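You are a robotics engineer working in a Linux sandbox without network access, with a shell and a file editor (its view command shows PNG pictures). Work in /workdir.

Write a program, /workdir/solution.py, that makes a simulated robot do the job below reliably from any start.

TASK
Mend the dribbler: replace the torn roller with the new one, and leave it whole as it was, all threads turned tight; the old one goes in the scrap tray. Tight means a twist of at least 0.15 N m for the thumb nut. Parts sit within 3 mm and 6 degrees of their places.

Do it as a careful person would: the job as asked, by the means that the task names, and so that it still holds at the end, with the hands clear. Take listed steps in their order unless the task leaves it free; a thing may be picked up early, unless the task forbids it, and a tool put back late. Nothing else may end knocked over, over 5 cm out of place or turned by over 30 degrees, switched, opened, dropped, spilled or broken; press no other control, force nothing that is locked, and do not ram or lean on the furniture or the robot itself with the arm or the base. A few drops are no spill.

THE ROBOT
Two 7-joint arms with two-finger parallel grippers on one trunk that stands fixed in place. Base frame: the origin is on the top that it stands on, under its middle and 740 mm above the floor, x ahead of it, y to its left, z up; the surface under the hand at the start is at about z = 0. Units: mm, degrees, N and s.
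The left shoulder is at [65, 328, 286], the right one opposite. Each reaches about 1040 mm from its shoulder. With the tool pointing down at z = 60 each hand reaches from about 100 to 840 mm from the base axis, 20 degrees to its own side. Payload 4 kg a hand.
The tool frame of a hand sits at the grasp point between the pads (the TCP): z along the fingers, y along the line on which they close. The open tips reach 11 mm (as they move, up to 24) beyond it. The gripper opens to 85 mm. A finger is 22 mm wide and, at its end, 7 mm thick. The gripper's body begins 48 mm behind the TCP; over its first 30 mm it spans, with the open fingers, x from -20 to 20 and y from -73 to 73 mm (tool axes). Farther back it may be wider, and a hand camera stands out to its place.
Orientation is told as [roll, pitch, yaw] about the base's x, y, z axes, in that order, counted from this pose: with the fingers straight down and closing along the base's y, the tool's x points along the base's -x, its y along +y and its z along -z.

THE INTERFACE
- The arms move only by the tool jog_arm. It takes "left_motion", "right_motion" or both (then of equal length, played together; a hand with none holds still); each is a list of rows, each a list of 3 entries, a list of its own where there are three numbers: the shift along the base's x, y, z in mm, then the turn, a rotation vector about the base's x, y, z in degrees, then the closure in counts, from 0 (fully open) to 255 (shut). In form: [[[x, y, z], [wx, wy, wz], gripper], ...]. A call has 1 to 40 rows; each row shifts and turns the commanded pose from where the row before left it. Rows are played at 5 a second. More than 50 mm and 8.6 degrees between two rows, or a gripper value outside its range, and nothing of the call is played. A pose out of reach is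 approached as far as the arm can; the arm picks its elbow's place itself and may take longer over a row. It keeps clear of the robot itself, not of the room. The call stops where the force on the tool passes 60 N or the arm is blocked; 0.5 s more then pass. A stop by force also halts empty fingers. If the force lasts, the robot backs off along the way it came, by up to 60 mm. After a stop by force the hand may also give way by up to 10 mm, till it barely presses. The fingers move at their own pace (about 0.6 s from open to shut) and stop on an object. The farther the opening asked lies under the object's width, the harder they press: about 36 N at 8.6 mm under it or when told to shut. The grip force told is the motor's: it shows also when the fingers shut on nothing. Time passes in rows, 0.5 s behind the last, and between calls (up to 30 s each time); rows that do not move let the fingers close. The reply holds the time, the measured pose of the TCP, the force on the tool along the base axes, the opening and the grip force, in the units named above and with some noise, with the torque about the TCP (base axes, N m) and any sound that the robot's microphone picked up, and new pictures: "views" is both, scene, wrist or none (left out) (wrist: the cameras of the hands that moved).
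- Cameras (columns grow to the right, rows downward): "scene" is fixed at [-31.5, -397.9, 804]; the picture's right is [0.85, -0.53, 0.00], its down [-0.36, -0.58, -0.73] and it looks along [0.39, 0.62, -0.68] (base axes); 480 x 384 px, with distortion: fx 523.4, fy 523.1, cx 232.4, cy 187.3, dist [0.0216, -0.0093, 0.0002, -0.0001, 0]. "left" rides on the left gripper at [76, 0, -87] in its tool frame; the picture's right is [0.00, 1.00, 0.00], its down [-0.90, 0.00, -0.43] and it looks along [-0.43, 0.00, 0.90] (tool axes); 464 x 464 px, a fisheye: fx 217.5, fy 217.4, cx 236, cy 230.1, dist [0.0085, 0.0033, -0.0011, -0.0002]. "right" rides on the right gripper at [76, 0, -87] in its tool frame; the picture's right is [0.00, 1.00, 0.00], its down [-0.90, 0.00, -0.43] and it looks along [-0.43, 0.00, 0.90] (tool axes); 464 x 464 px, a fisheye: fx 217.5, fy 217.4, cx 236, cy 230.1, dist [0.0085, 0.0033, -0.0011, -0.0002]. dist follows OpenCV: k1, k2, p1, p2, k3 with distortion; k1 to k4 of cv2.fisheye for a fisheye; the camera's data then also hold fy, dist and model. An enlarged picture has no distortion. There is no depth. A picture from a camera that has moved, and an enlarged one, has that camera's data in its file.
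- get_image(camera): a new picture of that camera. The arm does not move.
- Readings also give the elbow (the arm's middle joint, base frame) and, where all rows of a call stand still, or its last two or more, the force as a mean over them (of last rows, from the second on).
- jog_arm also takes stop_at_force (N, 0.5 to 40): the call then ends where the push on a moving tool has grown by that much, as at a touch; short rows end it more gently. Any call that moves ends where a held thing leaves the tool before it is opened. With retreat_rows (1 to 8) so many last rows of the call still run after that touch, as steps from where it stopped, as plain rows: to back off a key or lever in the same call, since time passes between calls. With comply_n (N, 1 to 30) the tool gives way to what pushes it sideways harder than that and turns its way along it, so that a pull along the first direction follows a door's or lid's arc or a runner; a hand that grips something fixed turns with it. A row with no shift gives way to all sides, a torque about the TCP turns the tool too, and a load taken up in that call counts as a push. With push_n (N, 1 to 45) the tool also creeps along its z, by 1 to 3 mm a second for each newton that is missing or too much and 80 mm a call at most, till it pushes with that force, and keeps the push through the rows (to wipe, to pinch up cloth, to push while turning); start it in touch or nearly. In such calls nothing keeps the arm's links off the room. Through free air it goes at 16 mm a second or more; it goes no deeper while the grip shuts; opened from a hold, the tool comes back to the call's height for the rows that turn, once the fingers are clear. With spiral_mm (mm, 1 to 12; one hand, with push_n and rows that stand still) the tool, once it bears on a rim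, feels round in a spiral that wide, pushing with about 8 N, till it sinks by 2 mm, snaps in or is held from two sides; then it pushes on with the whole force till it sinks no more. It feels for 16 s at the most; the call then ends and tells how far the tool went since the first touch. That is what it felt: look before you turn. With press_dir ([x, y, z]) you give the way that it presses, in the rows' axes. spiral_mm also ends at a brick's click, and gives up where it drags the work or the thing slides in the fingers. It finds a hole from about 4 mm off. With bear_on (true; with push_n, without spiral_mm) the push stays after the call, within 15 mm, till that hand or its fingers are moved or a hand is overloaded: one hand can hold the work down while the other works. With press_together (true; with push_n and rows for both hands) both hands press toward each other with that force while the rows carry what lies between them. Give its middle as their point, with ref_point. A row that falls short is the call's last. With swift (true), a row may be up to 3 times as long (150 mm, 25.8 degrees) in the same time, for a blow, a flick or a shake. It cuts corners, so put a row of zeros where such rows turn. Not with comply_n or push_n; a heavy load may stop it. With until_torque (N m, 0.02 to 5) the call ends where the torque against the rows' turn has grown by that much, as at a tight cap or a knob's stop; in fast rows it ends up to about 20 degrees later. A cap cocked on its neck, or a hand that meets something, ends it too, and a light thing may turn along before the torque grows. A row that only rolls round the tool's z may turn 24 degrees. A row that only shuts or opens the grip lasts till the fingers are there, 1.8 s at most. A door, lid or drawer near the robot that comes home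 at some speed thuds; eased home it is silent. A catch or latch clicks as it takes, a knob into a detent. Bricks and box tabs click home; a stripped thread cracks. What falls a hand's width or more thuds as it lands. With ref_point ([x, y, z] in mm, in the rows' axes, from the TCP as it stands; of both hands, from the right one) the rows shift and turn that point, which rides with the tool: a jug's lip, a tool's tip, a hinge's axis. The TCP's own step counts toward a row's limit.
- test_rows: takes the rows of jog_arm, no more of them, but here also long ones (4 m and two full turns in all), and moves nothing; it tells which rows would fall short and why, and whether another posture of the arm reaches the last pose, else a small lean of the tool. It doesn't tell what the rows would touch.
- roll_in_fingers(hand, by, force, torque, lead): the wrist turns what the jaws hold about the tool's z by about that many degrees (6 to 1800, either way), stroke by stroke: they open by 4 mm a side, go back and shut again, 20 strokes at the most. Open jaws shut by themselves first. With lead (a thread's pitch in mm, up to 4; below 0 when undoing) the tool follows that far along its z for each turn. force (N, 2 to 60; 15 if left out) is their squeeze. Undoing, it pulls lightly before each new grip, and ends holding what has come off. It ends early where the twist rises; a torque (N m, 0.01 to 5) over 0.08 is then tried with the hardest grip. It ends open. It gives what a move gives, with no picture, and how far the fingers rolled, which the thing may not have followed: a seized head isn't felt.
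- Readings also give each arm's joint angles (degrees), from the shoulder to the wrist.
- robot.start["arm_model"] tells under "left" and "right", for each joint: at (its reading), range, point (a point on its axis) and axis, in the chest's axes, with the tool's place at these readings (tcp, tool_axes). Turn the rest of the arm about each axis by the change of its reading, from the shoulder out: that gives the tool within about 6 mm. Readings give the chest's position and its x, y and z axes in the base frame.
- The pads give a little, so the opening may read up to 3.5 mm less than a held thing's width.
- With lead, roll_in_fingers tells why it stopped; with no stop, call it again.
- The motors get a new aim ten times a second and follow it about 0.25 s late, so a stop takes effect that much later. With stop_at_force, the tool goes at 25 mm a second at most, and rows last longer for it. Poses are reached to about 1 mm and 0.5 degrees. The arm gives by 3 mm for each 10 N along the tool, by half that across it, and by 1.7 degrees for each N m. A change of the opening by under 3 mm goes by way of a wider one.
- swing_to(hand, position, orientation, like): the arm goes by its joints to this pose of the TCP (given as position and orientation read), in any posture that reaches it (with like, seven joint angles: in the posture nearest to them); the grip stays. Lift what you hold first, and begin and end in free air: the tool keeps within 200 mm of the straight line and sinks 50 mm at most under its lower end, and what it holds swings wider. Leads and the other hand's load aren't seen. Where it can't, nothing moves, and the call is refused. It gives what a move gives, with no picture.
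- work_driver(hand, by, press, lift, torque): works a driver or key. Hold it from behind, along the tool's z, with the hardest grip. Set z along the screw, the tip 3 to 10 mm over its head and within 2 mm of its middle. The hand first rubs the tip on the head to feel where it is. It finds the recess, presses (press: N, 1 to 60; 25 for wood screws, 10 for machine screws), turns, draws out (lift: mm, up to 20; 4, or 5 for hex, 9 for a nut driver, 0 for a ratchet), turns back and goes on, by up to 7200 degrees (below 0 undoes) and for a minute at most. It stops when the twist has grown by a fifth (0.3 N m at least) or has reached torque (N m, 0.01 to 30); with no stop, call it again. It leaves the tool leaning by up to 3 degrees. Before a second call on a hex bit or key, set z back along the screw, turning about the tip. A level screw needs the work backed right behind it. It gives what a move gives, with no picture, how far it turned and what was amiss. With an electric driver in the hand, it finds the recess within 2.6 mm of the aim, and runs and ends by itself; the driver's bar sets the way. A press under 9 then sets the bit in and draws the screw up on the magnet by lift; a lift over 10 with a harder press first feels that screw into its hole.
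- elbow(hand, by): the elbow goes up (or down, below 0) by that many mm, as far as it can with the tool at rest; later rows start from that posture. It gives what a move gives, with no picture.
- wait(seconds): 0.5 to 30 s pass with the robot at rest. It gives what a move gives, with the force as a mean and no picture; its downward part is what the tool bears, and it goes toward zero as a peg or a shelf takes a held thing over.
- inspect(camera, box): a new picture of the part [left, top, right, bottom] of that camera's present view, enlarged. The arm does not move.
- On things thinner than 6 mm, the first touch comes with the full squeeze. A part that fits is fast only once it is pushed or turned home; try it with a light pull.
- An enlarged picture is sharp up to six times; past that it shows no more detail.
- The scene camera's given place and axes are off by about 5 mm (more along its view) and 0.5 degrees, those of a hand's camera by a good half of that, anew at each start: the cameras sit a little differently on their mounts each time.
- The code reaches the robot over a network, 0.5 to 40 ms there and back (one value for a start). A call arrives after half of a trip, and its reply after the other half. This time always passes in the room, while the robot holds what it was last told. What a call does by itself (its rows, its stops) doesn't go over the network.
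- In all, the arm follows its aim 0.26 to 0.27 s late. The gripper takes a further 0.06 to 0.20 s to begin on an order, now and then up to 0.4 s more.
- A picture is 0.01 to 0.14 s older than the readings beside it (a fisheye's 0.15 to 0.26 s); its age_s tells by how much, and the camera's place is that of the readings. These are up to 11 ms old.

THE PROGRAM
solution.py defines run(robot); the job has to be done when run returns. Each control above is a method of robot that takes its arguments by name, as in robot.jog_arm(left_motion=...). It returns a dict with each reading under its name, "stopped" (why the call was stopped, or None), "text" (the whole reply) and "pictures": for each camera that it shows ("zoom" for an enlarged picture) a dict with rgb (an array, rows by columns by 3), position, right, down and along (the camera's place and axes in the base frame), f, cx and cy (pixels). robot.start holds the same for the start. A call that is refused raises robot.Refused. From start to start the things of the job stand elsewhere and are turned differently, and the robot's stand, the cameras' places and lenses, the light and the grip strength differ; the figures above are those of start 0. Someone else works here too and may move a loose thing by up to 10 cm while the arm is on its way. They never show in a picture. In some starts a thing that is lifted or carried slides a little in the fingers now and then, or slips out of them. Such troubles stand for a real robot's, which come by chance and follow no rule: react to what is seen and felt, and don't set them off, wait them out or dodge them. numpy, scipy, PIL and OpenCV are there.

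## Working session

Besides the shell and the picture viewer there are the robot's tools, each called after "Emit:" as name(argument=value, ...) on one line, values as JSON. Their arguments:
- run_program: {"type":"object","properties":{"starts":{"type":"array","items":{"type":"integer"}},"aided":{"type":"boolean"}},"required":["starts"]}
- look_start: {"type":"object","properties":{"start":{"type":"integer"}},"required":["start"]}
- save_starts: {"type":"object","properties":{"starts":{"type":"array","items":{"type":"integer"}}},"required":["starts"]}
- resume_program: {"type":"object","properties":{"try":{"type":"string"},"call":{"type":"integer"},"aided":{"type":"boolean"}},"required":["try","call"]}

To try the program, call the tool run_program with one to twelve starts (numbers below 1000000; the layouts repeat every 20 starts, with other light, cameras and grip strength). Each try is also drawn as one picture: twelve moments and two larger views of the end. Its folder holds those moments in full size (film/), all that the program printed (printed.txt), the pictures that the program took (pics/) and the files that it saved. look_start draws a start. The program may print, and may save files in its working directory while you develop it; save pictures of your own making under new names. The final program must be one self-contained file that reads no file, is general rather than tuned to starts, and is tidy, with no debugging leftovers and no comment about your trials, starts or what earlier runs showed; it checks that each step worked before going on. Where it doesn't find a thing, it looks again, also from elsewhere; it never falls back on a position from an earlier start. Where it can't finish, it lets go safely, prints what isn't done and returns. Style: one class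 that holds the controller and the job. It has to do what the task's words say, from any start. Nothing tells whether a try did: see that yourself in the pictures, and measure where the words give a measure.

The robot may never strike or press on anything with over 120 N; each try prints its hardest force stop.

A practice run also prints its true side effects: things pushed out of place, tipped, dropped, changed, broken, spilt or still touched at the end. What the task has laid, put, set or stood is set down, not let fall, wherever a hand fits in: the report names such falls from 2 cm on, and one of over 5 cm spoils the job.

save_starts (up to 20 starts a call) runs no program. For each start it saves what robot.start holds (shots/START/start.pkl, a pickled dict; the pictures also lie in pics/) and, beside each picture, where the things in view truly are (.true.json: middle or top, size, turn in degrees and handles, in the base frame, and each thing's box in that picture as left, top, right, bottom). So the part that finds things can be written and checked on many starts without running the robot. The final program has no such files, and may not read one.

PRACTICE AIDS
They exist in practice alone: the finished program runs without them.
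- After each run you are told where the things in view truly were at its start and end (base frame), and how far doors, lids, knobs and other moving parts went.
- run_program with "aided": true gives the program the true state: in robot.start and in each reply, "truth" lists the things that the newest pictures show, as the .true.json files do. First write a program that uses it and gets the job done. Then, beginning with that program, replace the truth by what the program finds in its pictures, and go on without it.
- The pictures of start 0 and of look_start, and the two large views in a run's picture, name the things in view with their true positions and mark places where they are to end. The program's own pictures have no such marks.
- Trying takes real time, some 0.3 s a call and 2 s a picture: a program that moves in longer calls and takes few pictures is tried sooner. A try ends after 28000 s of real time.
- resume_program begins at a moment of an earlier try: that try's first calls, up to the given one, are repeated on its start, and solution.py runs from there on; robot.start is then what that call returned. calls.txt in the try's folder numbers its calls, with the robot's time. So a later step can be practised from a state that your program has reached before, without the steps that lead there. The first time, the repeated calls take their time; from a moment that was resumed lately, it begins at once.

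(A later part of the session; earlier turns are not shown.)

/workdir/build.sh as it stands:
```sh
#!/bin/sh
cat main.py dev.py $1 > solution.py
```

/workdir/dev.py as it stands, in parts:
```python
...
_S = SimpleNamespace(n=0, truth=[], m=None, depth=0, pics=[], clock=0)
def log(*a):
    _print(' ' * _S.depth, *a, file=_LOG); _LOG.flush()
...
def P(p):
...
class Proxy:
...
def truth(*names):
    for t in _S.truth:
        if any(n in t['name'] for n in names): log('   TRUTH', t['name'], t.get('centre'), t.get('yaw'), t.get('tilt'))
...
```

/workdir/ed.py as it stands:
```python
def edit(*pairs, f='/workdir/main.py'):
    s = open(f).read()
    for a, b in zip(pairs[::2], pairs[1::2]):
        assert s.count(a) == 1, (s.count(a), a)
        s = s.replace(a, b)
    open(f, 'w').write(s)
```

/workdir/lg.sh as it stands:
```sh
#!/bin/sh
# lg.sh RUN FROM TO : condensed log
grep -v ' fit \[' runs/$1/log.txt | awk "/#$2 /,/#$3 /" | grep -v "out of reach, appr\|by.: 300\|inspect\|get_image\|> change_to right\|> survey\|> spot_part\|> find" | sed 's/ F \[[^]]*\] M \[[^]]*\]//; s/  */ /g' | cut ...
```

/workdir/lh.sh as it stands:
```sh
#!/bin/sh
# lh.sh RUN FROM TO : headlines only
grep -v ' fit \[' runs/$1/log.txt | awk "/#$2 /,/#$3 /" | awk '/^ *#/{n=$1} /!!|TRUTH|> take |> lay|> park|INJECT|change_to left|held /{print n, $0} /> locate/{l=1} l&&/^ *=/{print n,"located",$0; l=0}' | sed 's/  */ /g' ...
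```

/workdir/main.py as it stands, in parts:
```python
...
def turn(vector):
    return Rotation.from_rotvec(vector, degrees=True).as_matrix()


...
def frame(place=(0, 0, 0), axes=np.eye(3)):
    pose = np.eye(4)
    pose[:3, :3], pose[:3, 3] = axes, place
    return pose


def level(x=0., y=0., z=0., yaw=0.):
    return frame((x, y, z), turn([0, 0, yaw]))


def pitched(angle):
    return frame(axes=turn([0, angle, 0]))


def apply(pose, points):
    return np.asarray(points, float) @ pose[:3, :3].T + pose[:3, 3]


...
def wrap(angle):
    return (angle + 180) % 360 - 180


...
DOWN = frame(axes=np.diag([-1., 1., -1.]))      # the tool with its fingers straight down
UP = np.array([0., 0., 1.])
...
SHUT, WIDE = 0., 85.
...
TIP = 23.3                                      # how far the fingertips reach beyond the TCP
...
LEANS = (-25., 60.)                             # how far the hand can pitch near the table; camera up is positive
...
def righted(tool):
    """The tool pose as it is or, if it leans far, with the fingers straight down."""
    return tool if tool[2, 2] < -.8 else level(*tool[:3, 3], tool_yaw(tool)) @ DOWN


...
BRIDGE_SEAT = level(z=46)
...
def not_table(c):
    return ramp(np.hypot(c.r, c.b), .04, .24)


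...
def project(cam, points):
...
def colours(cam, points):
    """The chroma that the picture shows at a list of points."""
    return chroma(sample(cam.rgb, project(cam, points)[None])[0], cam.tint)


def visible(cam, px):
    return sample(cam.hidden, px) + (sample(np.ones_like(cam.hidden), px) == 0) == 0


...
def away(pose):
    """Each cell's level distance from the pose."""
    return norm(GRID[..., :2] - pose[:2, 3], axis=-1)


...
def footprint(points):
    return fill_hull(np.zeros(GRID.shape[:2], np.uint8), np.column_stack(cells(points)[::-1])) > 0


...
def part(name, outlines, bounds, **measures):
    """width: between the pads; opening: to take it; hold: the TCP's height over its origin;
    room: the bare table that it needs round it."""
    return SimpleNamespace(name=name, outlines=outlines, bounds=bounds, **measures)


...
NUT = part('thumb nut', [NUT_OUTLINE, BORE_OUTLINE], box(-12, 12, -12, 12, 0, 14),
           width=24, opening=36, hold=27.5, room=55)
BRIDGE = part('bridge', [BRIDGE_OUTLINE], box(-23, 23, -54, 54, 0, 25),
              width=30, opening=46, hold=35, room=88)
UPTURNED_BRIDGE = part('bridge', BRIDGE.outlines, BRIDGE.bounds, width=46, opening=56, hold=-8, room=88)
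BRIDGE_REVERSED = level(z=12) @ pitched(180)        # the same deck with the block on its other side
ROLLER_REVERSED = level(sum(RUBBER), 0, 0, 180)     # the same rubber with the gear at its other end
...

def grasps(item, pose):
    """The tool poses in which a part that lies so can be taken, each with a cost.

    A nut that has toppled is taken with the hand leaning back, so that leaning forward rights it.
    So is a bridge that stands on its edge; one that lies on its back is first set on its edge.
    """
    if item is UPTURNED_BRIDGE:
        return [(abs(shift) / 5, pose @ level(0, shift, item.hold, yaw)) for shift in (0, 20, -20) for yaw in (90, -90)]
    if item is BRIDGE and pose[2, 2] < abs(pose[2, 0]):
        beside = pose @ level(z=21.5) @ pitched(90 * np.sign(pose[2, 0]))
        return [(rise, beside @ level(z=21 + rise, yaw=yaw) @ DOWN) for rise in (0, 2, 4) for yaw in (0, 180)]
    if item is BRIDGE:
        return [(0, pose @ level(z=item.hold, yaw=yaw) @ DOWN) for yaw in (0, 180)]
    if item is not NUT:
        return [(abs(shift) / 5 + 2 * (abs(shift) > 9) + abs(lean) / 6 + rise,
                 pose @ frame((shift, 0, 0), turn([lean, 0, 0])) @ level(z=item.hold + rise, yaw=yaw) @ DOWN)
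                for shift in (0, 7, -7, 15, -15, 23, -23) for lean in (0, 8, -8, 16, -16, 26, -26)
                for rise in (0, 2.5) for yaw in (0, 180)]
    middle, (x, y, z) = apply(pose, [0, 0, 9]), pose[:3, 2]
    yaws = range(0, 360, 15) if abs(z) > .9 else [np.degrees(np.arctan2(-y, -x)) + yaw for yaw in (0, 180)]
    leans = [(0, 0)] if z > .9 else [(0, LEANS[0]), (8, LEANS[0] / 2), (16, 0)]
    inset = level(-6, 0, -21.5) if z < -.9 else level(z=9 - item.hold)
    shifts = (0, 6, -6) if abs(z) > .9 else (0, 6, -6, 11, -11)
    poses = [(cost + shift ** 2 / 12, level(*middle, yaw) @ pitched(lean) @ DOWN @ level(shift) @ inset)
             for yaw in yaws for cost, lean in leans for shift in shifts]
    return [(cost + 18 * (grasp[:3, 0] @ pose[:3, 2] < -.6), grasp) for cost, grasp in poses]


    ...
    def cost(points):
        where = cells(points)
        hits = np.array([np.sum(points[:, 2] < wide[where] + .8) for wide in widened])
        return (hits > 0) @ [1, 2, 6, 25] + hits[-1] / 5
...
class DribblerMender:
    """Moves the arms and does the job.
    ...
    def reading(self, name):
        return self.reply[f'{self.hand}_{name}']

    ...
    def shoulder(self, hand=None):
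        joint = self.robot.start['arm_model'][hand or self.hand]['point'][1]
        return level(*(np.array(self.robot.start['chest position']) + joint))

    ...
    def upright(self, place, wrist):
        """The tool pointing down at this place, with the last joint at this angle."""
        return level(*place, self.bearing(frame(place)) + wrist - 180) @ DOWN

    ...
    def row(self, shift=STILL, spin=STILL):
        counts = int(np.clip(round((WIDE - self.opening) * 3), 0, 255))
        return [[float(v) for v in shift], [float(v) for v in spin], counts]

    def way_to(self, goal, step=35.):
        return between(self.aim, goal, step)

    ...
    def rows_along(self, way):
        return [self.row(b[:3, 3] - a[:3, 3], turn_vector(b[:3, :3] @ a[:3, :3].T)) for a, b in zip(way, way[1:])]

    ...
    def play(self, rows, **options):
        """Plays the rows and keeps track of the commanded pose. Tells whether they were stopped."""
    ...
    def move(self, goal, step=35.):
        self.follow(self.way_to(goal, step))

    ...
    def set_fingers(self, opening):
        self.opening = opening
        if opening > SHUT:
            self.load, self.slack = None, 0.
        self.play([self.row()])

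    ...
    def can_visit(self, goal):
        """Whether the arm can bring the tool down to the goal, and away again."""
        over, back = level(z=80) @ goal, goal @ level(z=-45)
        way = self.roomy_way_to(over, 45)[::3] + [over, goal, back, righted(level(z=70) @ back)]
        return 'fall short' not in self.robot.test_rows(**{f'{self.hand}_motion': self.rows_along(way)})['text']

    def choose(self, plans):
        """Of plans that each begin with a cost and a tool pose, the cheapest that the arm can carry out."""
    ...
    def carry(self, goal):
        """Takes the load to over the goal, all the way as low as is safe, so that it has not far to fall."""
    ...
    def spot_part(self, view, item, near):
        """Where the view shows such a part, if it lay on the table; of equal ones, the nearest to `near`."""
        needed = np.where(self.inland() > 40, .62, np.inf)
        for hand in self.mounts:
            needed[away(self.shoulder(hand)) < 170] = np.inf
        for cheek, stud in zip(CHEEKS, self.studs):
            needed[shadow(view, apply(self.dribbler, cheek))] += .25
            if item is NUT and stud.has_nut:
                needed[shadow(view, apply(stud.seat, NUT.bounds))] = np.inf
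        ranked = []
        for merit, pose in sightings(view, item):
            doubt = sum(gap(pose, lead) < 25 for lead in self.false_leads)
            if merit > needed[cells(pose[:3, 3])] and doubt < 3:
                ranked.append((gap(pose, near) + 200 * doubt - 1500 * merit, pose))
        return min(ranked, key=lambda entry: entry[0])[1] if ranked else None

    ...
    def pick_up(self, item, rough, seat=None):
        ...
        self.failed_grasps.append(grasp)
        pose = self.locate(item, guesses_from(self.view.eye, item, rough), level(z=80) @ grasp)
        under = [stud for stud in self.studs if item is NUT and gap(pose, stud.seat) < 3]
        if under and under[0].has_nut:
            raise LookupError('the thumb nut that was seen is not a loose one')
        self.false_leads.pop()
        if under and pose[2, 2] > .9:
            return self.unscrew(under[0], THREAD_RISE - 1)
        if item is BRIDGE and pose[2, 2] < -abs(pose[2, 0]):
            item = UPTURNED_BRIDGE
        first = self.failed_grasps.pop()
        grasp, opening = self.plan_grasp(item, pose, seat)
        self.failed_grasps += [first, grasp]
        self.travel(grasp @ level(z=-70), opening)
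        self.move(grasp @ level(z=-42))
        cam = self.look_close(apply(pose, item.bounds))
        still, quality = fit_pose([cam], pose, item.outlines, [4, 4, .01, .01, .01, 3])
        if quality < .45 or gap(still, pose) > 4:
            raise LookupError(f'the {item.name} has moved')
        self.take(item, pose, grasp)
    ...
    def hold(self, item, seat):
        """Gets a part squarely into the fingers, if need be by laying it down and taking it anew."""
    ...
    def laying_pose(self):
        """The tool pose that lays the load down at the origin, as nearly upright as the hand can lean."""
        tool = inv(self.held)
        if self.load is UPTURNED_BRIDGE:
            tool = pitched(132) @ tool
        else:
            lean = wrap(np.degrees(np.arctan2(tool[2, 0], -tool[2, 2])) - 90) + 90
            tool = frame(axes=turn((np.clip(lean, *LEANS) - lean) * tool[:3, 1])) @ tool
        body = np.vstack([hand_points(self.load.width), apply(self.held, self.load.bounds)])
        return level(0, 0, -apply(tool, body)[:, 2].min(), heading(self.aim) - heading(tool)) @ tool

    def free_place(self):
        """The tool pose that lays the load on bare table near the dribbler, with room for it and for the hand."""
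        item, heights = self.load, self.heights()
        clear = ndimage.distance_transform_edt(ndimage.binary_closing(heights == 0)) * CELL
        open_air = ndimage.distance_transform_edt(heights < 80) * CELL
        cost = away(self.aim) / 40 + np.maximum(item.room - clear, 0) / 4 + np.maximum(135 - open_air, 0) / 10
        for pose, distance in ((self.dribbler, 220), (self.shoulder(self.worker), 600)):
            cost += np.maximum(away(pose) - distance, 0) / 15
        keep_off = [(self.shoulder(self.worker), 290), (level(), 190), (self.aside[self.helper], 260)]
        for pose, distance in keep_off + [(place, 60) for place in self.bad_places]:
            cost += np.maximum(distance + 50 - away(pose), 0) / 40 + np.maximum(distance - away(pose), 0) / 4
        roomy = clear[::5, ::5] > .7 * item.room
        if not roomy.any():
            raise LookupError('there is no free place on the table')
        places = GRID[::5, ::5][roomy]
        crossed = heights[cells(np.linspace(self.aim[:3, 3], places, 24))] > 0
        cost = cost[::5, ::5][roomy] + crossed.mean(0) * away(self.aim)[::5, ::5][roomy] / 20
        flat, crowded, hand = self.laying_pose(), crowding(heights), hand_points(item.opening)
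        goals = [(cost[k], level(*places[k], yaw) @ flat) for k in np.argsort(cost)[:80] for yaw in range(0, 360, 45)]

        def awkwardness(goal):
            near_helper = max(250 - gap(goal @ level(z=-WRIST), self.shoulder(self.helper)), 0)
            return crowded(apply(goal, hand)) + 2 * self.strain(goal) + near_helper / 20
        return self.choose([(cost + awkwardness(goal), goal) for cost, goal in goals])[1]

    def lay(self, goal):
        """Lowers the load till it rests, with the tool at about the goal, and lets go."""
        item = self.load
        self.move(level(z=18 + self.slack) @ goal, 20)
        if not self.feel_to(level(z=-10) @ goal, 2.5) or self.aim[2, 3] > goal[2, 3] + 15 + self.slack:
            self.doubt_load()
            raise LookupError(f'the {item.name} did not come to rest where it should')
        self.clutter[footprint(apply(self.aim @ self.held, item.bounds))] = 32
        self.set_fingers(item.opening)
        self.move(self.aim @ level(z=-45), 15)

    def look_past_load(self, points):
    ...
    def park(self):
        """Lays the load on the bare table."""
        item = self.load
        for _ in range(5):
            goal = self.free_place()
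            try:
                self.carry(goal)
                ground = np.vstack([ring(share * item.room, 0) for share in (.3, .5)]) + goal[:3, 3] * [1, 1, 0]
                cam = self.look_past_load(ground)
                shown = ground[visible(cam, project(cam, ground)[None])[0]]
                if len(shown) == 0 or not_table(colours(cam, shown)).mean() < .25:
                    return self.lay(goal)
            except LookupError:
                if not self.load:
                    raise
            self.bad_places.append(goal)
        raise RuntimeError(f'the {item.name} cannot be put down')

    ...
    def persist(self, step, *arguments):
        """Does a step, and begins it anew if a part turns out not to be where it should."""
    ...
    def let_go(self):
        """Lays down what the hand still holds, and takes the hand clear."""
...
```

```bash
cd /workdir && cat > e22.py <<'EOF'
from ed import edit
edit(
'''UPTURNED_BRIDGE = part('bridge', BRIDGE.outlines, BRIDGE.bounds, width=46, opening=56, hold=-8, room=88)
''',
'''SLANTED_BRIDGE = part('bridge', BRIDGE.outlines, BRIDGE.bounds, width=23, opening=39, room=88)
UPTURNED_BRIDGE = part('bridge', BRIDGE.outlines, BRIDGE.bounds, width=46, opening=58, room=88)
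''',
'''def grasps(item, pose):
    """The tool poses in which a part that lies so can be taken, each with a cost.

    A nut that has toppled is taken with the hand leaning back, so that leaning forward rights it.
    So is a bridge that stands on its edge; one that lies on its back is first set on its edge.
    """
    if item is UPTURNED_BRIDGE:
        return [(abs(shift) / 5, pose @ level(0, shift, item.hold, yaw)) for shift in (0, 20, -20) for yaw in (90, -90)]
    if item is BRIDGE and pose[2, 2] < abs(pose[2, 0]):
        beside = pose @ level(z=21.5) @ pitched(90 * np.sign(pose[2, 0]))
        return [(rise, beside @ level(z=21 + rise, yaw=yaw) @ DOWN) for rise in (0, 2, 4) for yaw in (0, 180)]
    if item is BRIDGE:
        return [(0, pose @ level(z=item.hold, yaw=yaw) @ DOWN) for yaw in (0, 180)]
    if item is not NUT:
''',
'''def tipped(bridge, angle):
    """The pose of a bridge on its back, tipped over its block's edge. At 51 degrees it rests on its deck's edge."""
    return bridge @ level(10.5, 0, 25) @ pitched(-angle) @ level(-10.5, 0, -25)


def as_it_lies(item, pose):
    """The part with the measures by which it is taken: a bridge that lies badly is taken across its length."""
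    if item is BRIDGE and pose[2, 2] < -abs(pose[2, 0]):
        return UPTURNED_BRIDGE
    if item is BRIDGE and pose[2, 2] > abs(pose[2, 0]) and abs(pose[2, 1]) > .25:
        return SLANTED_BRIDGE
    return item


def bridge_grasps(item, pose):
    if item is BRIDGE and pose[2, 2] < abs(pose[2, 0]):
        beside = pose @ level(z=21.5) @ pitched(90 * np.sign(pose[2, 0]))
        return [(rise, beside @ level(z=21 + rise, yaw=yaw) @ DOWN) for rise in (0, 2, 4) for yaw in (0, 180)]
    if item is BRIDGE:
        return [(0, pose @ level(z=item.hold, yaw=yaw) @ DOWN) for yaw in (0, 180)]
    if item is SLANTED_BRIDGE:
        poses = [(0, pose @ level(-1.5, 0, 11 + abs(lean) / 5, yaw) @ pitched(lean) @ level(z=TIP) @ DOWN)
                 for lean in (12, -12, 22, -22, 32, -32) for yaw in (90, -90)]
    else:
        poses = [(abs(shift) / 5, pose @ level(0, shift, 7, yaw) @ pitched(lean) @ level(z=-14))
                 for shift in (0, 20, -20) for lean in (0, 15, -15, 30, -30) for yaw in (90, -90)]
    return [(cost + 60 * (1 + grasp[2, 2]), grasp) for cost, grasp in poses]


def grasps(item, pose):
    """The tool poses in which a part that lies so can be taken, each with a cost.

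    A nut or bridge that has toppled is taken with the hand leaning, so that leaning the other way rights it.
    """
    if item.name == BRIDGE.name:
        return bridge_grasps(item, pose)
    if item is not NUT:
''',
'''            needed[away(self.shoulder(hand)) < 170] = np.inf''',
'''            needed[away(self.shoulder(hand)) < 120] = np.inf''',
'''        if item is BRIDGE and pose[2, 2] < -abs(pose[2, 0]):
            item = UPTURNED_BRIDGE
        first = self.failed_grasps.pop()
''',
'''        item, first = as_it_lies(item, pose), self.failed_grasps.pop()
''',
'''        """The tool pose that lays the load down at the origin, as nearly upright as the hand can lean."""
        tool = inv(self.held)
        if self.load is UPTURNED_BRIDGE:
            tool = pitched(132) @ tool
        else:
            lean = wrap(np.degrees(np.arctan2(tool[2, 0], -tool[2, 2])) - 90) + 90
            tool = frame(axes=turn((np.clip(lean, *LEANS) - lean) * tool[:3, 1])) @ tool
''',
'''        """The tool pose that lays the load down at the origin, as nearly level as the hand can lean."""
        tool = pitched(180 * (self.load is UPTURNED_BRIDGE)) @ inv(self.held)
        lean = wrap(np.degrees(np.arctan2(tool[2, 0], -tool[2, 2])) - 90) + 90
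        tool = frame(axes=turn((np.clip(lean, *LEANS) - lean) * tool[:3, 1])) @ tool
''',
'''        keep_off = [(self.shoulder(self.worker), 290), (level(), 190), (self.aside[self.helper], 260)]
''',
'''        keep_off = [(self.shoulder(self.worker), 290), (self.shoulder(self.helper), 220), (level(), 190),
                    (self.aside[self.helper], 260)]
''',
'''        return self.choose([(cost + awkwardness(goal), goal) for cost, goal in goals])[1]
''',
'''
        if item is UPTURNED_BRIDGE:
            goals = [(cost + min(awkwardness(grasp) for _, grasp in grasps(BRIDGE, tipped(goal @ self.held, 51))[:2]),
                      goal) for cost, goal in goals]
        return self.choose([(cost + awkwardness(goal), goal) for cost, goal in goals])[1]
''',
'''        self.clutter[footprint(apply(self.aim @ self.held, item.bounds))] = 32
        self.set_fingers(item.opening)
        self.move(self.aim @ level(z=-45), 15)
''',
'''        pose = self.aim @ self.held
        self.clutter[footprint(apply(pose, item.bounds))] = 32
        self.set_fingers(item.opening)
        self.move(self.aim @ level(z=-45), 15)
        if item is UPTURNED_BRIDGE:
            self.tip_on_edge(level(z=25 - pose[2, 3]) @ pose)

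    def tip_on_edge(self, bridge):
        """Presses down a long edge of the bridge that lies on its back, so that its block can be reached."""
        offset = bridge[:3, 0] * 7.5 + TIP * UP
        way = [frame(apply(tipped(bridge, angle), [18, 0, 6]) + offset, righted(self.aim)[:3, :3])
               for angle in range(0, 46, 3)]
        self.move(level(z=20) @ way[0], 15)
        self.set_fingers(SHUT)
        self.play(self.rows_along(self.way_to(way[0], 4) + way[1:]), stop_at_force=8)
        self.move(level(z=60) @ self.aim, 15)
''',
'''                shown = ground[visible(cam, project(cam, ground)[None])[0]]
                if len(shown) == 0 or not_table(colours(cam, shown)).mean() < .25:
                    return self.lay(goal)
''',
'''                shown = ground[visible(cam, project(cam, ground)[None])[0]]
                if goal[2, 2] > -.85 or len(shown) == 0 or not_table(colours(cam, shown)).mean() < .25:
                    return self.lay(goal)
''',
)
EOF
python3 e22.py && cat > tw6.py <<'EOF'

# upset the bridge on purpose, several times per start
_say = print
def print(*a):
    (log if str(a[0]).startswith('Trying') else _say)(*(('!!',) + a if str(a[0]).startswith('Trying') else a))
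def fling(m, rng):
    goal = m.free_place()
    place = goal[:3, 3] * [1, 1, 0] + [0, 0, 95]
    roll = rng.choice([-1, 1])
    base = m.upright(place, 0 if rng.random() < 2 else 0)
    for wrist in rng.permutation([90, -90, 0]):
        base = m.upright(place, wrist)
        tilted = base @ pitched(-85) if (base @ pitched(-85))[2, 0] > 0 else base @ pitched(85)
        m.carry(base); m.move(base)
        if m.can_visit(tilted): break
    log('FLING', P(tilted))
    m.move(tilted)
    m.set_fingers(50)
    m.play([m.row()] * 3)
    m.move(righted(level(z=80) @ m.aim))
def run(robot):
    m = _S.m = DribblerMender(Proxy(robot))
    rng = np.random.default_rng(int(robot.start['pictures']['right']['rgb'].astype(int).sum()) + SEED)
    seat = None
    try:
        m.persist(m.get_ready); m.persist(m.calibrate)
        for stud in m.studs:
            m.persist(m.take_nut_off, stud)
        seat = m.dribbler @ BRIDGE_SEAT
        m.persist(m.hold, BRIDGE, seat); m.persist(m.clear_away, BRIDGE); m.covered = False
        for k in range(COUNT):
            # take it with the hand leaning back
            keep = globals()['bridge_grasps']
            globals()['bridge_grasps'] = lambda item, pose: [(0, pose @ level(0, 0, 17, yaw) @ pitched(-30) @ level(z=TIP) @ DOWN) for yaw in (0, 180)]
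            try:
                m.persist(m.fetch, BRIDGE, seat)
            finally:
                globals()['bridge_grasps'] = keep
            try:
                fling(m, rng)
            except LookupError as e:
                print('(harness', e, ')')
            n0, tries = _S.n, []
            def again():
                tries.append(1)
                m.hold(BRIDGE, seat)
            try:
                m.persist(again)
                print('OK calls', n0, _S.n, 'tries', len(tries))
                m.persist(m.clear_away, BRIDGE)
            except RuntimeError as e:
                print('FAILED calls', n0, _S.n, e)
                truth('bridge')
                break
    except Exception:
        print(traceback.format_exc()[-600:])
    m.let_go()
SEED, COUNT = 1, 4
EOF
./build.sh tw6.py && python3 -c "import solution" && rm -f log.txt
```

```text
(no output)
```

Emit:
run_program(starts=[0,1,2,4], aided=true)

```text
start 0: the program ran to its end; ended at 2033 s after 1312 calls; force stops 0; side effects: none; picture: runs/027_start0/film.png
truly, at the start (base frame, mm): new roller middle [471.0, 82.0, 9.0], turned 40.0 degrees; bearing bridge middle [360.0, 100.0, 58.0], turned -90.0 degrees; thumb nut middle [372.0, 146.0, 62.0], turned -90.0 degrees; thumb nut middle [372.0, 54.0, 62.0], turned -90.0 degrees; torn roller middle [349.0, 100.0, 40.0], turned -90.0 degrees; scrap top [445.0, -135.0, 4.0], turned -90.0 degrees; roller rest middle [300.0, -90.0, 6.0], turned -90.0 degrees; scrap tray middle [445.0, -135.0, 15.0], turned -90.0 degrees; leaflet middle [612.0, 301.0, 133.0], turned -91.0 degrees
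truly, at the end (base frame, mm): new roller middle [471.0, 82.0, 9.0], turned 40.0 degrees; bearing bridge middle [186.0, 11.0, 13.0], turned 68.0 degrees; thumb nut middle [250.0, 129.0, 7.0], turned -79.0 degrees; thumb nut middle [460.0, 1.0, 7.0], turned -83.0 degrees; torn roller middle [349.0, 100.0, 40.0], turned -90.0 degrees; scrap top [445.0, -135.0, 4.0], turned -90.0 degrees; roller rest middle [300.0, -90.0, 6.0], turned -90.0 degrees; scrap tray middle [445.0, -135.0, 15.0], turned -90.0 degrees
[1310 t=2030] FAILED calls 170 1310 the step failed every time

start 1: the program ran to its end; ended at 2293 s after 1431 calls; force stops 0; side effects: none; picture: runs/027_start1/film.png
truly, at the start (base frame, mm): new roller middle [228.0, 89.0, 9.0], turned 142.0 degrees; bearing bridge middle [360.0, 100.0, 58.0], turned -90.0 degrees; thumb nut middle [372.0, 146.0, 62.0], turned -90.0 degrees; thumb nut middle [372.0, 54.0, 62.0], turned -90.0 degrees; torn roller middle [349.0, 100.0, 40.0], turned -90.0 degrees; scrap top [445.0, -135.0, 4.0], turned -90.0 degrees; leaflet middle [560.0, 250.0, 133.0], turned -98.0 degrees; scrap tray middle [445.0, -135.0, 15.0], turned -90.0 degrees; roller rest middle [183.0, -25.0, 6.0], turned -99.0 degrees
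truly, at the end (base frame, mm): new roller middle [228.0, 89.0, 9.0], turned 142.0 degrees; bearing bridge middle [288.0, -126.0, 13.0], turned 41.0 degrees; thumb nut middle [251.0, 160.0, 7.0], turned -80.0 degrees; thumb nut middle [340.0, -39.0, 7.0], turned -83.0 degrees; torn roller middle [349.0, 100.0, 40.0], turned -90.0 degrees; scrap top [445.0, -135.0, 4.0], turned -90.0 degrees; scrap tray middle [445.0, -135.0, 15.0], turned -90.0 degrees; roller rest middle [183.0, -25.0, 6.0], turned -99.0 degrees
[1429 t=2290] FAILED calls 169 1429 the step failed every time

start 2: the program ran to its end; ended at 2316 s after 1561 calls; force stops 0; side effects: none; picture: runs/027_start2/film.png
truly, at the start (base frame, mm): new roller middle [382.0, 10.0, 9.0], turned 153.0 degrees; bearing bridge middle [325.0, -99.0, 58.0], turned -45.0 degrees; thumb nut middle [301.0, -58.0, 62.0], turned -45.0 degrees; thumb nut middle [366.0, -123.0, 62.0], turned -45.0 degrees; torn roller middle [318.0, -107.0, 40.0], turned -45.0 degrees; scrap top [552.0, -205.0, 4.0], turned -45.0 degrees; leaflet middle [424.0, 151.0, 133.0], turned -51.0 degrees; roller rest middle [417.0, -276.0, 6.0], turned -45.0 degrees; scrap tray middle [552.0, -205.0, 15.0], turned -45.0 degrees
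truly, at the end (base frame, mm): new roller middle [382.0, 10.0, 9.0], turned 153.0 degrees; bearing bridge middle [349.0, -412.0, 13.0], turned 160.0 degrees; thumb nut middle [179.0, -60.0, 7.0], turned -176.0 degrees; thumb nut middle [410.0, -59.0, 7.0], turned 155.0 degrees; torn roller middle [318.0, -107.0, 40.0], turned -45.0 degrees; scrap top [552.0, -205.0, 4.0], turned -45.0 degrees; roller rest middle [417.0, -276.0, 6.0], turned -45.0 degrees; scrap tray middle [552.0, -205.0, 15.0], turned -45.0 degrees; leaflet middle [424.0, 151.0, 133.0], turned -51.0 degrees
[222 t=416] OK calls 176 222 tries 1
[278 t=488] OK calls 260 278 tries 1
[1559 t=2314] FAILED calls 313 1559 the step failed every time

start 4: the program ran to its end; ended at 2152 s after 1343 calls; force stops 0; side effects: none; picture: runs/027_start4/film.png
truly, at the start (base frame, mm): new roller middle [244.0, 30.0, 9.0], turned -95.0 degrees; bearing bridge middle [360.0, 100.0, 58.0], turned -90.0 degrees; thumb nut middle [372.0, 146.0, 62.0], turned -90.0 degrees; thumb nut middle [372.0, 54.0, 62.0], turned -90.0 degrees; torn roller middle [349.0, 100.0, 40.0], turned -90.0 degrees; scrap top [445.0, -135.0, 4.0], turned -90.0 degrees; scrap tray middle [445.0, -135.0, 15.0], turned -90.0 degrees; leaflet middle [552.0, 204.0, 133.0], turned -98.0 degrees; roller rest middle [300.0, -90.0, 6.0], turned -90.0 degrees
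truly, at the end (base frame, mm): new roller middle [244.0, 30.0, 9.0], turned -95.0 degrees; bearing bridge middle [142.0, 131.0, 13.0], turned -52.0 degrees; thumb nut middle [370.0, 230.0, 7.0], turned 158.0 degrees; thumb nut middle [249.0, 131.0, 7.0], turned -83.0 degrees; torn roller middle [349.0, 100.0, 40.0], turned -90.0 degrees; scrap top [445.0, -135.0, 4.0], turned -90.0 degrees; roller rest middle [300.0, -90.0, 6.0], turned -90.0 degrees
[1341 t=2150] FAILED calls 182 1341 the step failed every time
```

```bash
cd /workdir && ./lh.sh 027_start0 150 420 170; ./lg.sh 027_start0 160 232 200
```

```text
#154 TRUTH bearing bridge [210.0, 31.0, 13.0] -90.0 0
#159 > take bridge [209.28 30.62 1.2 ] [-0.14 -0.81 -0.34] [197.1 30.79 38.2 ] [ -0.17 -30.81 -0.26]
#181 located = [180.69 34.14 26.1 ] [ -0.08 -0.1 159.64]
#181 TRUTH bearing bridge [180.0, 34.0, 13.0] 70.0 180
#186 > take bridge [180.69 34.14 26.1 ] [ -0.08 -0.1 159.64] [180.7 34.13 33.1 ] [ -0.1 0.08 -110.36]
#189 > park
#193 > lay [190.03 10.07 33.2 ] [ -0. -0.08 -110.36]
#212 located = [188.6 10.44 26.13] [ 0.01 -0.33 159.8 ]
#212 TRUTH bearing bridge [188.0, 10.0, 13.0] 70.0 180
#217 > take bridge [188.6 10.44 26.13] [ 0.01 -0.33 159.8 ] [188.63 10.42 33.13] [ -0.33 -0.01 -110.2 ]
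#220 > park
#224 > lay [190.49 11.35 32.17] [ 0.03 -0.09 -110.2 ]
#243 located = [188.06 10.63 25.92] [ 0.06 -0.26 159.82]
#243 TRUTH bearing bridge [188.0, 11.0, 13.0] 70.0 180
#248 > take bridge [188.06 10.63 25.92] [ 0.06 -0.26 159.82] [188.09 10.63 32.92] [ -0.26 -0.06 -110.18]
#251 > park
#255 > lay [190.31 10.76 32.38] [ -0.24 0.06 -110.18]
#274 located = [185.34 12.9 25.85] [ 0.04 -0.24 159.86]
#274 TRUTH bearing bridge [185.0, 13.0, 13.0] 70.0 180
#279 > take bridge [185.34 12.9 25.85] [ 0.04 -0.24 159.86] [185.37 12.89 32.85] [ -0.24 -0.04 -110.14]
#282 > park
#286 > lay [190. 10.1 32.65] [ 0.24 0.04 -110.14]
#294 !! Trying again: the bridge cannot be taken squarely.
#305 located = [184.92 11.16 25.69] [ 0.01 -0.48 159.91]
#305 TRUTH bearing bridge [185.0, 11.0, 13.0] 70.0 180
#310 > take bridge [184.92 11.16 25.69] [ 0.01 -0.48 159.91] [184.98 11.15 32.69] [ -0.48 -0.01 -110.09]
#313 > park
#317 > lay [189.86 9.7 33.32] [ 0.18 0.01 -110.09]
#336 located = [185.27 12.32 25.92] [ -0.17 -0.34 159.72]
#336 TRUTH bearing bridge [185.0, 12.0, 13.0] 70.0 180
#342 > take bridge [185.27 12.32 25.92] [ -0.17 -0.34 159.72] [185.31 12.29 32.92] [ -0.34 0.17 -110.28]
#345 > park
#349 > lay [189.59 8.94 31.98] [ 0.14 0.03 -110.28]
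#368 located = [186.07 11.59 25.75] [ 0. -0.4 159.38]
#368 TRUTH bearing bridge [186.0, 12.0, 13.0] 69.0 180
#373 > take bridge [186.07 11.59 25.75] [ 0. -0.4 159.38] [186.11 11.57 32.75] [ -0.4 -0. -110.62]
#376 > park
#380 > lay [189.74 9.28 31.26] [ -0.1 -0.1 -110.62]
#400 located = [183.92 11.07 25.6 ] [ 0.33 0.08 159.22]
#400 TRUTH bearing bridge [184.0, 11.0, 13.0] 69.0 180
#405 > take bridge [183.92 11.07 25.6 ] [ 0.33 0.08 159.22] [183.92 11.11 32.6 ] [ 0.08 -0.33 -110.78]
#408 > park
#412 > lay [190.27 10.76 31.6 ] [ 0.12 -0.07 -110.78]
 #160 316 9r {'stop_at_force': 4} [197.3, 31.0, 37.7] [-0.3, -30.8, -0.3] w 46.3 j7 37.1 ez 600 
 #161 316 1r [197.4, 30.8, 37.8] [-0.3, -30.8, -0.3] w 29.9 j7 37.1 ez 600 
 #162 318 5r {'stop_at_force': 15} [196.8, 30.0, 63.1] [-0.2, -30.8, -0.4] w 29.9 j7 41.1 ez 621 
 > free_place
 #163 test_rows every row is in reach
 = [191.88 30.12 39.63] [ -0.13 -25. -0.26]
 > carry [191.88 30.12 95. ] [ 0. 0. 160.4]
 #164 326 29r [191.7, 31.0, 84.9] [0.0, 0.0, 160.6] w 29.9 j7 -58.9 ez 638 
 #165 327 2r [192.5, 31.1, 95.2] [-0.1, 0.0, 160.6] w 29.9 j7 -60.0 ez 643 
 #166 test_rows every row is in reach
 FLING [191.88 30.12 95. ] [ -0. 85. 160.4]
 #167 333 12r [191.4, 30.4, 95.8] [1.4, 84.9, 162.1] w 29.9 j7 -172.4 ez 417 
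 #168 334 1r [191.5, 30.3, 95.8] [1.4, 84.9, 162.1] w 50.1 j7 -172.4 ez 417 
 #169 335 3r [191.5, 30.3, 95.8] [1.4, 84.8, 162.1] w 50.1 j7 -172.4 ez 417 
 #170 338 12r [191.7, 31.5, 175.8] [-0.2, -0.1, 160.5] w 50.1 j7 -110.7 ez 668 
 > fetch bridge [360.04 99.94 46. ] [ 0. 0. -0.04] [360.04 99.94 46. ] [ 0. 0. -0.04]
 #171 344 26r [398.2, 50.0, 331.2] [-0.1, -0.2, 0.1] w 85.4 j7 95.7 ez 558 
 = [176.94 33.55 0. ] [ 0. 0. 160.2]
 = [176.94 33.55 0. ] [ 0. 0. 160.2]
 > plan_grasp bridge [176.94 33.55 0. ] [ 0. 0. 160.2] [360.04 99.94 46. ] [ 0. 0. -0.04]
 #174 test_rows every row is in reach
 = [176.94 33.55 35. ] [ 0. 0. 160.2] 46
 > pick_up bridge [176.94 33.55 0. ] [ 0. 0. 160.2] [360.04 99.94 46. ] [ 0. 0. -0.04]
 > plan_grasp bridge [176.94 33.55 0. ] [ 0. 0. 160.2] [360.04 99.94 46. ] [ 0. 0. -0.04]
 #175 test_rows every row is in reach
 = [176.94 33.55 35. ] [ 0. 0. 160.2] 46
 > locate bridge . [176.94 33.55 115. ] [ 0. 0. 160.2]
 #176 354 26r [193.8, 84.9, 115.0] [0.0, 0.0, 160.1] w 46.3 j7 -80.2 ez 646 
 #177 354 2r [193.9, 85.0, 115.3] [0.0, -0.1, 160.2] w 46.3 j7 -80.1 ez 646 
 #179 356 3r [174.8, 33.7, 114.7] [-0.1, -0.1, 160.3] w 46.3 j7 -80.4 ez 664 
 #180 357 2r [174.8, 33.8, 114.8] [0.0, -0.1, 160.2] w 46.3 j7 -80.5 ez 664 
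 = [180.69 34.14 26.1 ] [ -0.08 -0.1 159.64]
 TRUTH bearing bridge [180.0, 34.0, 13.0] 70.0 180
 > plan_grasp bridge [180.69 34.14 26.1 ] [ -0.08 -0.1 159.64] [360.04 99.94 46. ] [ 0. 0. -0.04]
 #182 test_rows every row is in reach
 = [180.7 34.13 33.1 ] [ -0.1 0.08 -110.36] 58
 #183 360 13r [181.5, 33.8, 101.6] [0.0, 0.0, -110.5] w 58.6 j7 -6.7 ez 659 
 #184 361 2r [181.3, 33.6, 73.8] [0.0, -0.1, -110.6] w 58.6 j7 -7.4 ez 648 
 #185 362 2r [181.3, 33.8, 74.1] [0.0, 0.0, -110.6] w 58.6 j7 -7.4 ez 648 
 > take bridge [180.69 34.14 26.1 ] [ -0.08 -0.1 159.64] [180.7 34.13 33.1 ] [ -0.1 0.08 -110.36]
 #187 365 9r {'stop_at_force': 4} [180.8, 33.9, 33.4] [-0.1, 0.0, -110.1] w 58.6 j7 -8.1 ez 623 
 #188 366 1r [180.7, 34.2, 34.3] [-0.1, 0.0, -110.1] w 46.0 j7 -8.1 ez 626 
 #189 368 5r {'stop_at_force': 15} [179.9, 34.0, 59.0] [-0.1, 0.0, -110.1] w 46.0 j7 -7.7 ez 642 
 > park
 > free_place
 #190 test_rows every row is in reach
 = [190.03 10.07 33.2 ] [ -0. -0.08 -110.36]
 > carry [190.03 10.07 33.2 ] [ -0. -0.08 -110.36]
 #191 373 5r [190.6, 10.7, 70.5] [-0.1, 0.0, -110.1] w 46.0 j7 -5.2 ez 651 
 #192 374 2r [190.5, 10.7, 70.3] [-0.1, 0.0, -110.1] w 46.0 j7 -5.2 ez 651 
 > lay [190.03 10.07 33.2 ] [ -0. -0.08 -110.36]
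 #194 375 2r [190.4, 10.2, 52.0] [-0.1, 0.0, -110.1] w 46.0 j7 -5.7 ez 642 
 #195 377 12r {'stop_at_force': 3.0} [189.8, 9.9, 37.5] [-0.1, 0.0, -110.1] w 46.0 j7 -6.1 ez 633 stopped in row 8 (right hand): the force on the tool changed by as much as was asked; the commanded po
 #196 378 1r [189.7, 9.8, 37.4] [-0.1, 0.0, -110.1] w 57.9 j7 -6.1 ez 633 
 #197 379 4r [189.2, 9.7, 83.1] [-0.1, 0.0, -110.1] w 57.9 j7 -5.2 ez 657 
 #198 380 4r [213.5, -0.3, 62.7] [-0.1, 0.0, -110.1] w 57.9 j7 -1.9 ez 648 
 #199 382 1r [213.5, -0.2, 62.8] [-0.1, 0.0, -110.1] w 0.0 j7 -1.9 ez 648 
 #200 386 21r {'stop_at_force': 8} [224.5, -2.1, 32.4] [-0.1, 0.0, -110.1] w 0.0 j7 -1.3 ez 630 
 #201 388 5r [224.4, -4.1, 92.5] [-0.1, 0.0, -110.1] w 0.0 j7 0.3 ez 660 
 > fetch bridge [360.04 99.94 46. ] [ 0. 0. -0.04] [360.04 99.94 46. ] [ 0. 0. -0.04]
 #202 389 2r [223.1, -3.4, 115.7] [-0.1, 0.0, -110.1] w 0.0 j7 0.8 ez 671 
 #203 393 15r [401.9, 49.4, 330.4] [0.1, -0.1, -0.2] w 84.9 j7 119.5 ez 647 
 = [185.17 9.28 0. ] [ 0. 0. 160.5]
 = [185.17 9.28 0. ] [ 0. 0. 160.5]
 > plan_grasp bridge [185.17 9.28 0. ] [ 0. 0. 160.5] [360.04 99.94 46. ] [ 0. 0. -0.04]
 #205 test_rows every row is in reach
 = [185.17 9.28 35. ] [ 0. 0. 160.5] 46
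 > pick_up bridge [185.17 9.28 0. ] [ 0. 0. 160.5] [360.04 99.94 46. ] [ 0. 0. -0.04]
 > plan_grasp bridge [185.17 9.28 0. ] [ 0. 0. 160.5] [360.04 99.94 46. ] [ 0. 0. -0.04]
 #206 test_rows every row is in reach
 = [185.17 9.28 35. ] [ 0. 0. 160.5] 46
 > locate bridge . [185.17 9.28 115. ] [ 0. 0. 160.5]
 #207 400 26r [203.1, 62.3, 115.7] [0.1, -0.1, 160.2] w 46.2 j7 -83.0 ez 652 
 #208 400 2r [203.1, 62.1, 115.5] [0.2, -0.2, 160.3] w 46.2 j7 -83.0 ez 652 
 #210 402 3r [184.8, 10.8, 114.2] [0.1, -0.2, 160.3] w 46.2 j7 -82.9 ez 672 
 #211 403 2r [184.9, 11.0, 114.0] [0.2, -0.2, 160.3] w 46.2 j7 -83.0 ez 672 
 = [188.6 10.44 26.13] [ 0.01 -0.33 159.8 ]
 TRUTH bearing bridge [188.0, 10.0, 13.0] 70.0 180
 > plan_grasp bridge [188.6 10.44 26.13] [ 0.01 -0.33 159.8 ] [360.04 99.94 46. ] [ 0. 0. -0.04]
 #213 test_rows every row is in reach
 = [188.63 10.42 33.13] [ -0.33 -0.01 -110.2 ] 58
 #214 406 13r [189.1, 12.4, 101.8] [-0.3, -0.1, -110.1] w 58.0 j7 -9.3 ez 662 
 #215 407 2r [188.7, 11.6, 75.2] [-0.3, -0.1, -110.2] w 58.0 j7 -10.7 ez 651 
 #216 408 2r [188.8, 11.7, 75.4] [-0.3, 0.0, -110.2] w 58.0 j7 -10.7 ez 653 
 > take bridge [188.6 10.44 26.13] [ 0.01 -0.33 159.8 ] [188.63 10.42 33.13] [ -0.33 -0.01 -110.2 ]
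 #218 411 9r {'stop_at_force': 4} [188.1, 11.5, 33.0] [-0.3, -0.1, -110.2] w 58.0 j7 -12.7 ez 630 
 #219 412 1r [188.5, 12.0, 33.3] [-0.3, -0.1, -110.2] w 46.2 j7 -12.6 ez 630 
 #220 414 5r {'stop_at_force': 15} [188.0, 12.1, 57.0] [-0.3, 0.0, -110.2] w 46.2 j7 -11.7 ez 644 
 > park
 > free_place
 #221 test_rows every row is in reach
 = [190.49 11.35 32.17] [ 0.03 -0.09 -110.2 ]
 > carry [190.49 11.35 32.17] [ 0.03 -0.09 -110.2 ]
 #222 418 5r [189.9, 12.7, 67.8] [-0.3, -0.1, -110.2] w 46.2 j7 -11.0 ez 648 
 #223 419 2r [189.9, 12.7, 67.8] [-0.3, -0.1, -110.2] w 46.2 j7 -11.0 ez 648 
 > lay [190.49 11.35 32.17] [ 0.03 -0.09 -110.2 ]
 #225 420 2r [190.8, 11.8, 49.1] [0.2, -0.1, -110.2] w 46.2 j7 -12.4 ez 638 
 #226 423 12r {'stop_at_force': 3.0} [190.1, 11.9, 33.2] [0.2, -0.1, -110.2] w 46.2 j7 -13.2 ez 626 stopped in row 9 (right hand): the force on the tool changed by as much as was asked; the commanded 
 #227 424 1r [190.1, 11.8, 33.1] [0.2, -0.1, -110.2] w 58.2 j7 -13.2 ez 629 
 #228 425 4r [189.9, 12.5, 78.2] [0.2, -0.1, -110.2] w 58.7 j7 -11.2 ez 651 
 #229 426 4r [213.3, 1.4, 62.8] [0.2, -0.1, -110.2] w 58.7 j7 -8.3 ez 642 
 #230 428 1r [213.3, 1.2, 62.7] [0.2, -0.1, -110.2] w 0.0 j7 -8.3 ez 642 
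 #231 432 21r {'stop_at_force': 8} [224.3, -1.9, 31.6] [0.2, -0.2, -110.2] w 0.0 j7 -8.1 ez 627 
 #232 434 5r [224.7, -1.9, 93.2] [0.2, -0.1, -110.2] w 0.0 j7 -5.1 ez 660 
```

```bash
cd /workdir && sed -n 195,203p runs/027_start0/calls.txt | cut -c1-200; cat > x1.py <<'EOF'

def run(robot):
    m = _S.m = DribblerMender(Proxy(robot))
    m.hand, m.opening = 'right', SHUT
    m.aim = m.tool()
    bridge = level(189.8, 9.9, 25, 159.8) @ DOWN
    offset = bridge[:3, 0] * 7.5 + TIP * UP
    way = [frame(apply(tipped(bridge, angle), [18, 0, 6]) + offset, righted(m.aim)[:3, :3]) for angle in range(0, 61, 6)]
    for w in way:
        m.play(m.rows_along(m.way_to(w, 3)) + [m.row()] * 2)
        r = robot.inspect(camera='right', box=[150, 150, 320, 320])
        t = [t for t in r['truth'] if 'bridge' in t['name']]
        print(P(w), m.reading('position'), m.reading('mean force'), [(x.get('centre'), x.get('yaw'), x.get('tilt')) for x in t])
    m.move(level(z=50) @ m.aim)
    r = robot.inspect(camera='right', box=[150, 150, 320, 320])
    print([(x.get('centre'), x.get('yaw'), x.get('tilt')) for x in r['truth'] if 'bridge' in x['name']])
EOF
./build.sh x1.py
```

```text
195 376.8 s jog_arm
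196 377.7 s jog_arm
197 379.1 s jog_arm
198 380.4 s jog_arm
199 381.7 s jog_arm
200 386.5 s jog_arm
201 388.0 s jog_arm
202 389.0 s jog_arm
203 392.6 s jog_arm
```

Emit:
resume_program(try="027_start0", call=199, aided=true)

```text
start 0: the program ran to its end; ended at 399 s after 24 calls; force stops 0; side effects: none; picture: runs/028_start0/film.png
truly, at the start (base frame, mm): new roller middle [471.0, 82.0, 9.0], turned 40.0 degrees; bearing bridge middle [360.0, 100.0, 58.0], turned -90.0 degrees; thumb nut middle [372.0, 146.0, 62.0], turned -90.0 degrees; thumb nut middle [372.0, 54.0, 62.0], turned -90.0 degrees; torn roller middle [349.0, 100.0, 40.0], turned -90.0 degrees; scrap top [445.0, -135.0, 4.0], turned -90.0 degrees; roller rest middle [300.0, -90.0, 6.0], turned -90.0 degrees; scrap tray middle [445.0, -135.0, 15.0], turned -90.0 degrees; leaflet middle [612.0, 301.0, 133.0], turned -91.0 degrees
truly, at the end (base frame, mm): new roller middle [471.0, 82.0, 9.0], turned 40.0 degrees; bearing bridge middle [239.0, -39.0, 16.0], turned 27.0 degrees; thumb nut middle [250.0, 129.0, 7.0], turned -80.0 degrees; thumb nut middle [460.0, 0.0, 7.0], turned -84.0 degrees; torn roller middle [349.0, 100.0, 40.0], turned -90.0 degrees; scrap top [445.0, -135.0, 4.0], turned -90.0 degrees; roller rest middle [301.0, -91.0, 6.0], turned -89.0 degrees; scrap tray middle [445.0, -135.0, 15.0], turned -90.0 degrees
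[1 t=386] [213.73   1.09  42.3 ] [   0.     0.  -110.3] [213.5, 1.9, 41.6] [0.5, -0.09, 0.04] [([239.0, -39.0, 16.0], 27.0, 130)]
[2 t=387] [215.56   0.42  41.41] [   0.     0.  -110.3] [216.0, 1.5, 40.4] [-0.22, -0.2, -0.07] [([239.0, -39.0, 16.0], 27.0, 130)]
[3 t=388] [217.29  -0.21  40.33] [   0.     0.  -110.3] [216.7, 1.3, 39.7] [0.02, -0.1, 0.4] [([239.0, -39.0, 16.0], 27.0, 130)]
[4 t=390] [218.9   -0.81  39.05] [   0.     0.  -110.3] [218.9, -0.3, 38.4] [-0.19, 0.17, -0.4] [([239.0, -39.0, 16.0], 27.0, 130)]
[5 t=391] [220.38  -1.35  37.61] [   0.     0.  -110.3] [220.2, -0.5, 37.2] [0.12, 0.2, 0.04] [([239.0, -39.0, 16.0], 27.0, 130)]
[6 t=392] [221.7   -1.84  36.  ] [   0.     0.  -110.3] [222.4, -0.8, 35.1] [-0.18, 0.2, -0.04] [([239.0, -39.0, 16.0], 27.0, 130)]
[7 t=393] [222.87  -2.27  34.26] [   0.     0.  -110.3] [223.3, -1.4, 33.9] [-0.09, -0.16, -0.26] [([239.0, -39.0, 16.0], 27.0, 130)]
[8 t=394] [223.86  -2.63  32.4 ] [   0.     0.  -110.3] [224.3, -1.5, 31.7] [0.06, -0.26, 0.09] [([239.0, -39.0, 16.0], 27.0, 130)]
[9 t=396] [224.65  -2.92  30.44] [   0.     0.  -110.3] [225.0, -2.2, 29.7] [0.29, 0.11, -0.28] [([239.0, -39.0, 16.0], 27.0, 130)]
[10 t=397] [225.26  -3.15  28.4 ] [   0.     0.  -110.3] [225.4, -1.6, 28.2] [-0.06, -0.14, -0.09] [([239.0, -39.0, 16.0], 27.0, 130)]
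[11 t=398] [225.65  -3.29  26.3 ] [   0.     0.  -110.3] [225.2, -1.8, 25.7] [-0.01, -0.08, 0.25] [([239.0, -39.0, 16.0], 27.0, 130)]
[12 t=399] [([239.0, -39.0, 16.0], 27.0, 130)]
```

```bash
cd /workdir && cat tw6.py > x2.py && cat >> x2.py <<'EOF'
class Done(Exception): pass
_tips = []
def tip_on_edge(m, bridge):
    offset = bridge[:3, 0] * 7.5 + TIP * UP
    way = [frame(apply(tipped(bridge, angle), [18, 0, 6]) + offset, righted(m.aim)[:3, :3]) for angle in range(0, 61, 10)]
    m.move(level(z=20) @ way[0], 15)
    m.set_fingers(SHUT)
    print('bridge', P(bridge), bridge[:3, 0])
    for w in way:
        m.play(m.rows_along(m.way_to(w, 2)) + [m.row()] * 2)
        r = m.robot.inspect(camera='right', box=[150, 150, 320, 320])
        t = [t for t in r['truth'] if 'bridge' in t['name']]
        print(w[:3, 3], m.reading('position'), m.reading('mean force'), [(x.get('centre'), x.get('yaw'), x.get('tilt')) for x in t])
    m.move(level(z=60) @ m.aim, 15)
    r = m.robot.inspect(camera='right', box=[150, 150, 320, 320])
    print([(x.get('centre'), x.get('yaw'), x.get('tilt')) for x in r['truth'] if 'bridge' in x['name']])
    raise Done
DribblerMender.tip_on_edge = tip_on_edge
EOF
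./build.sh x2.py
```

```text
(no output)
```

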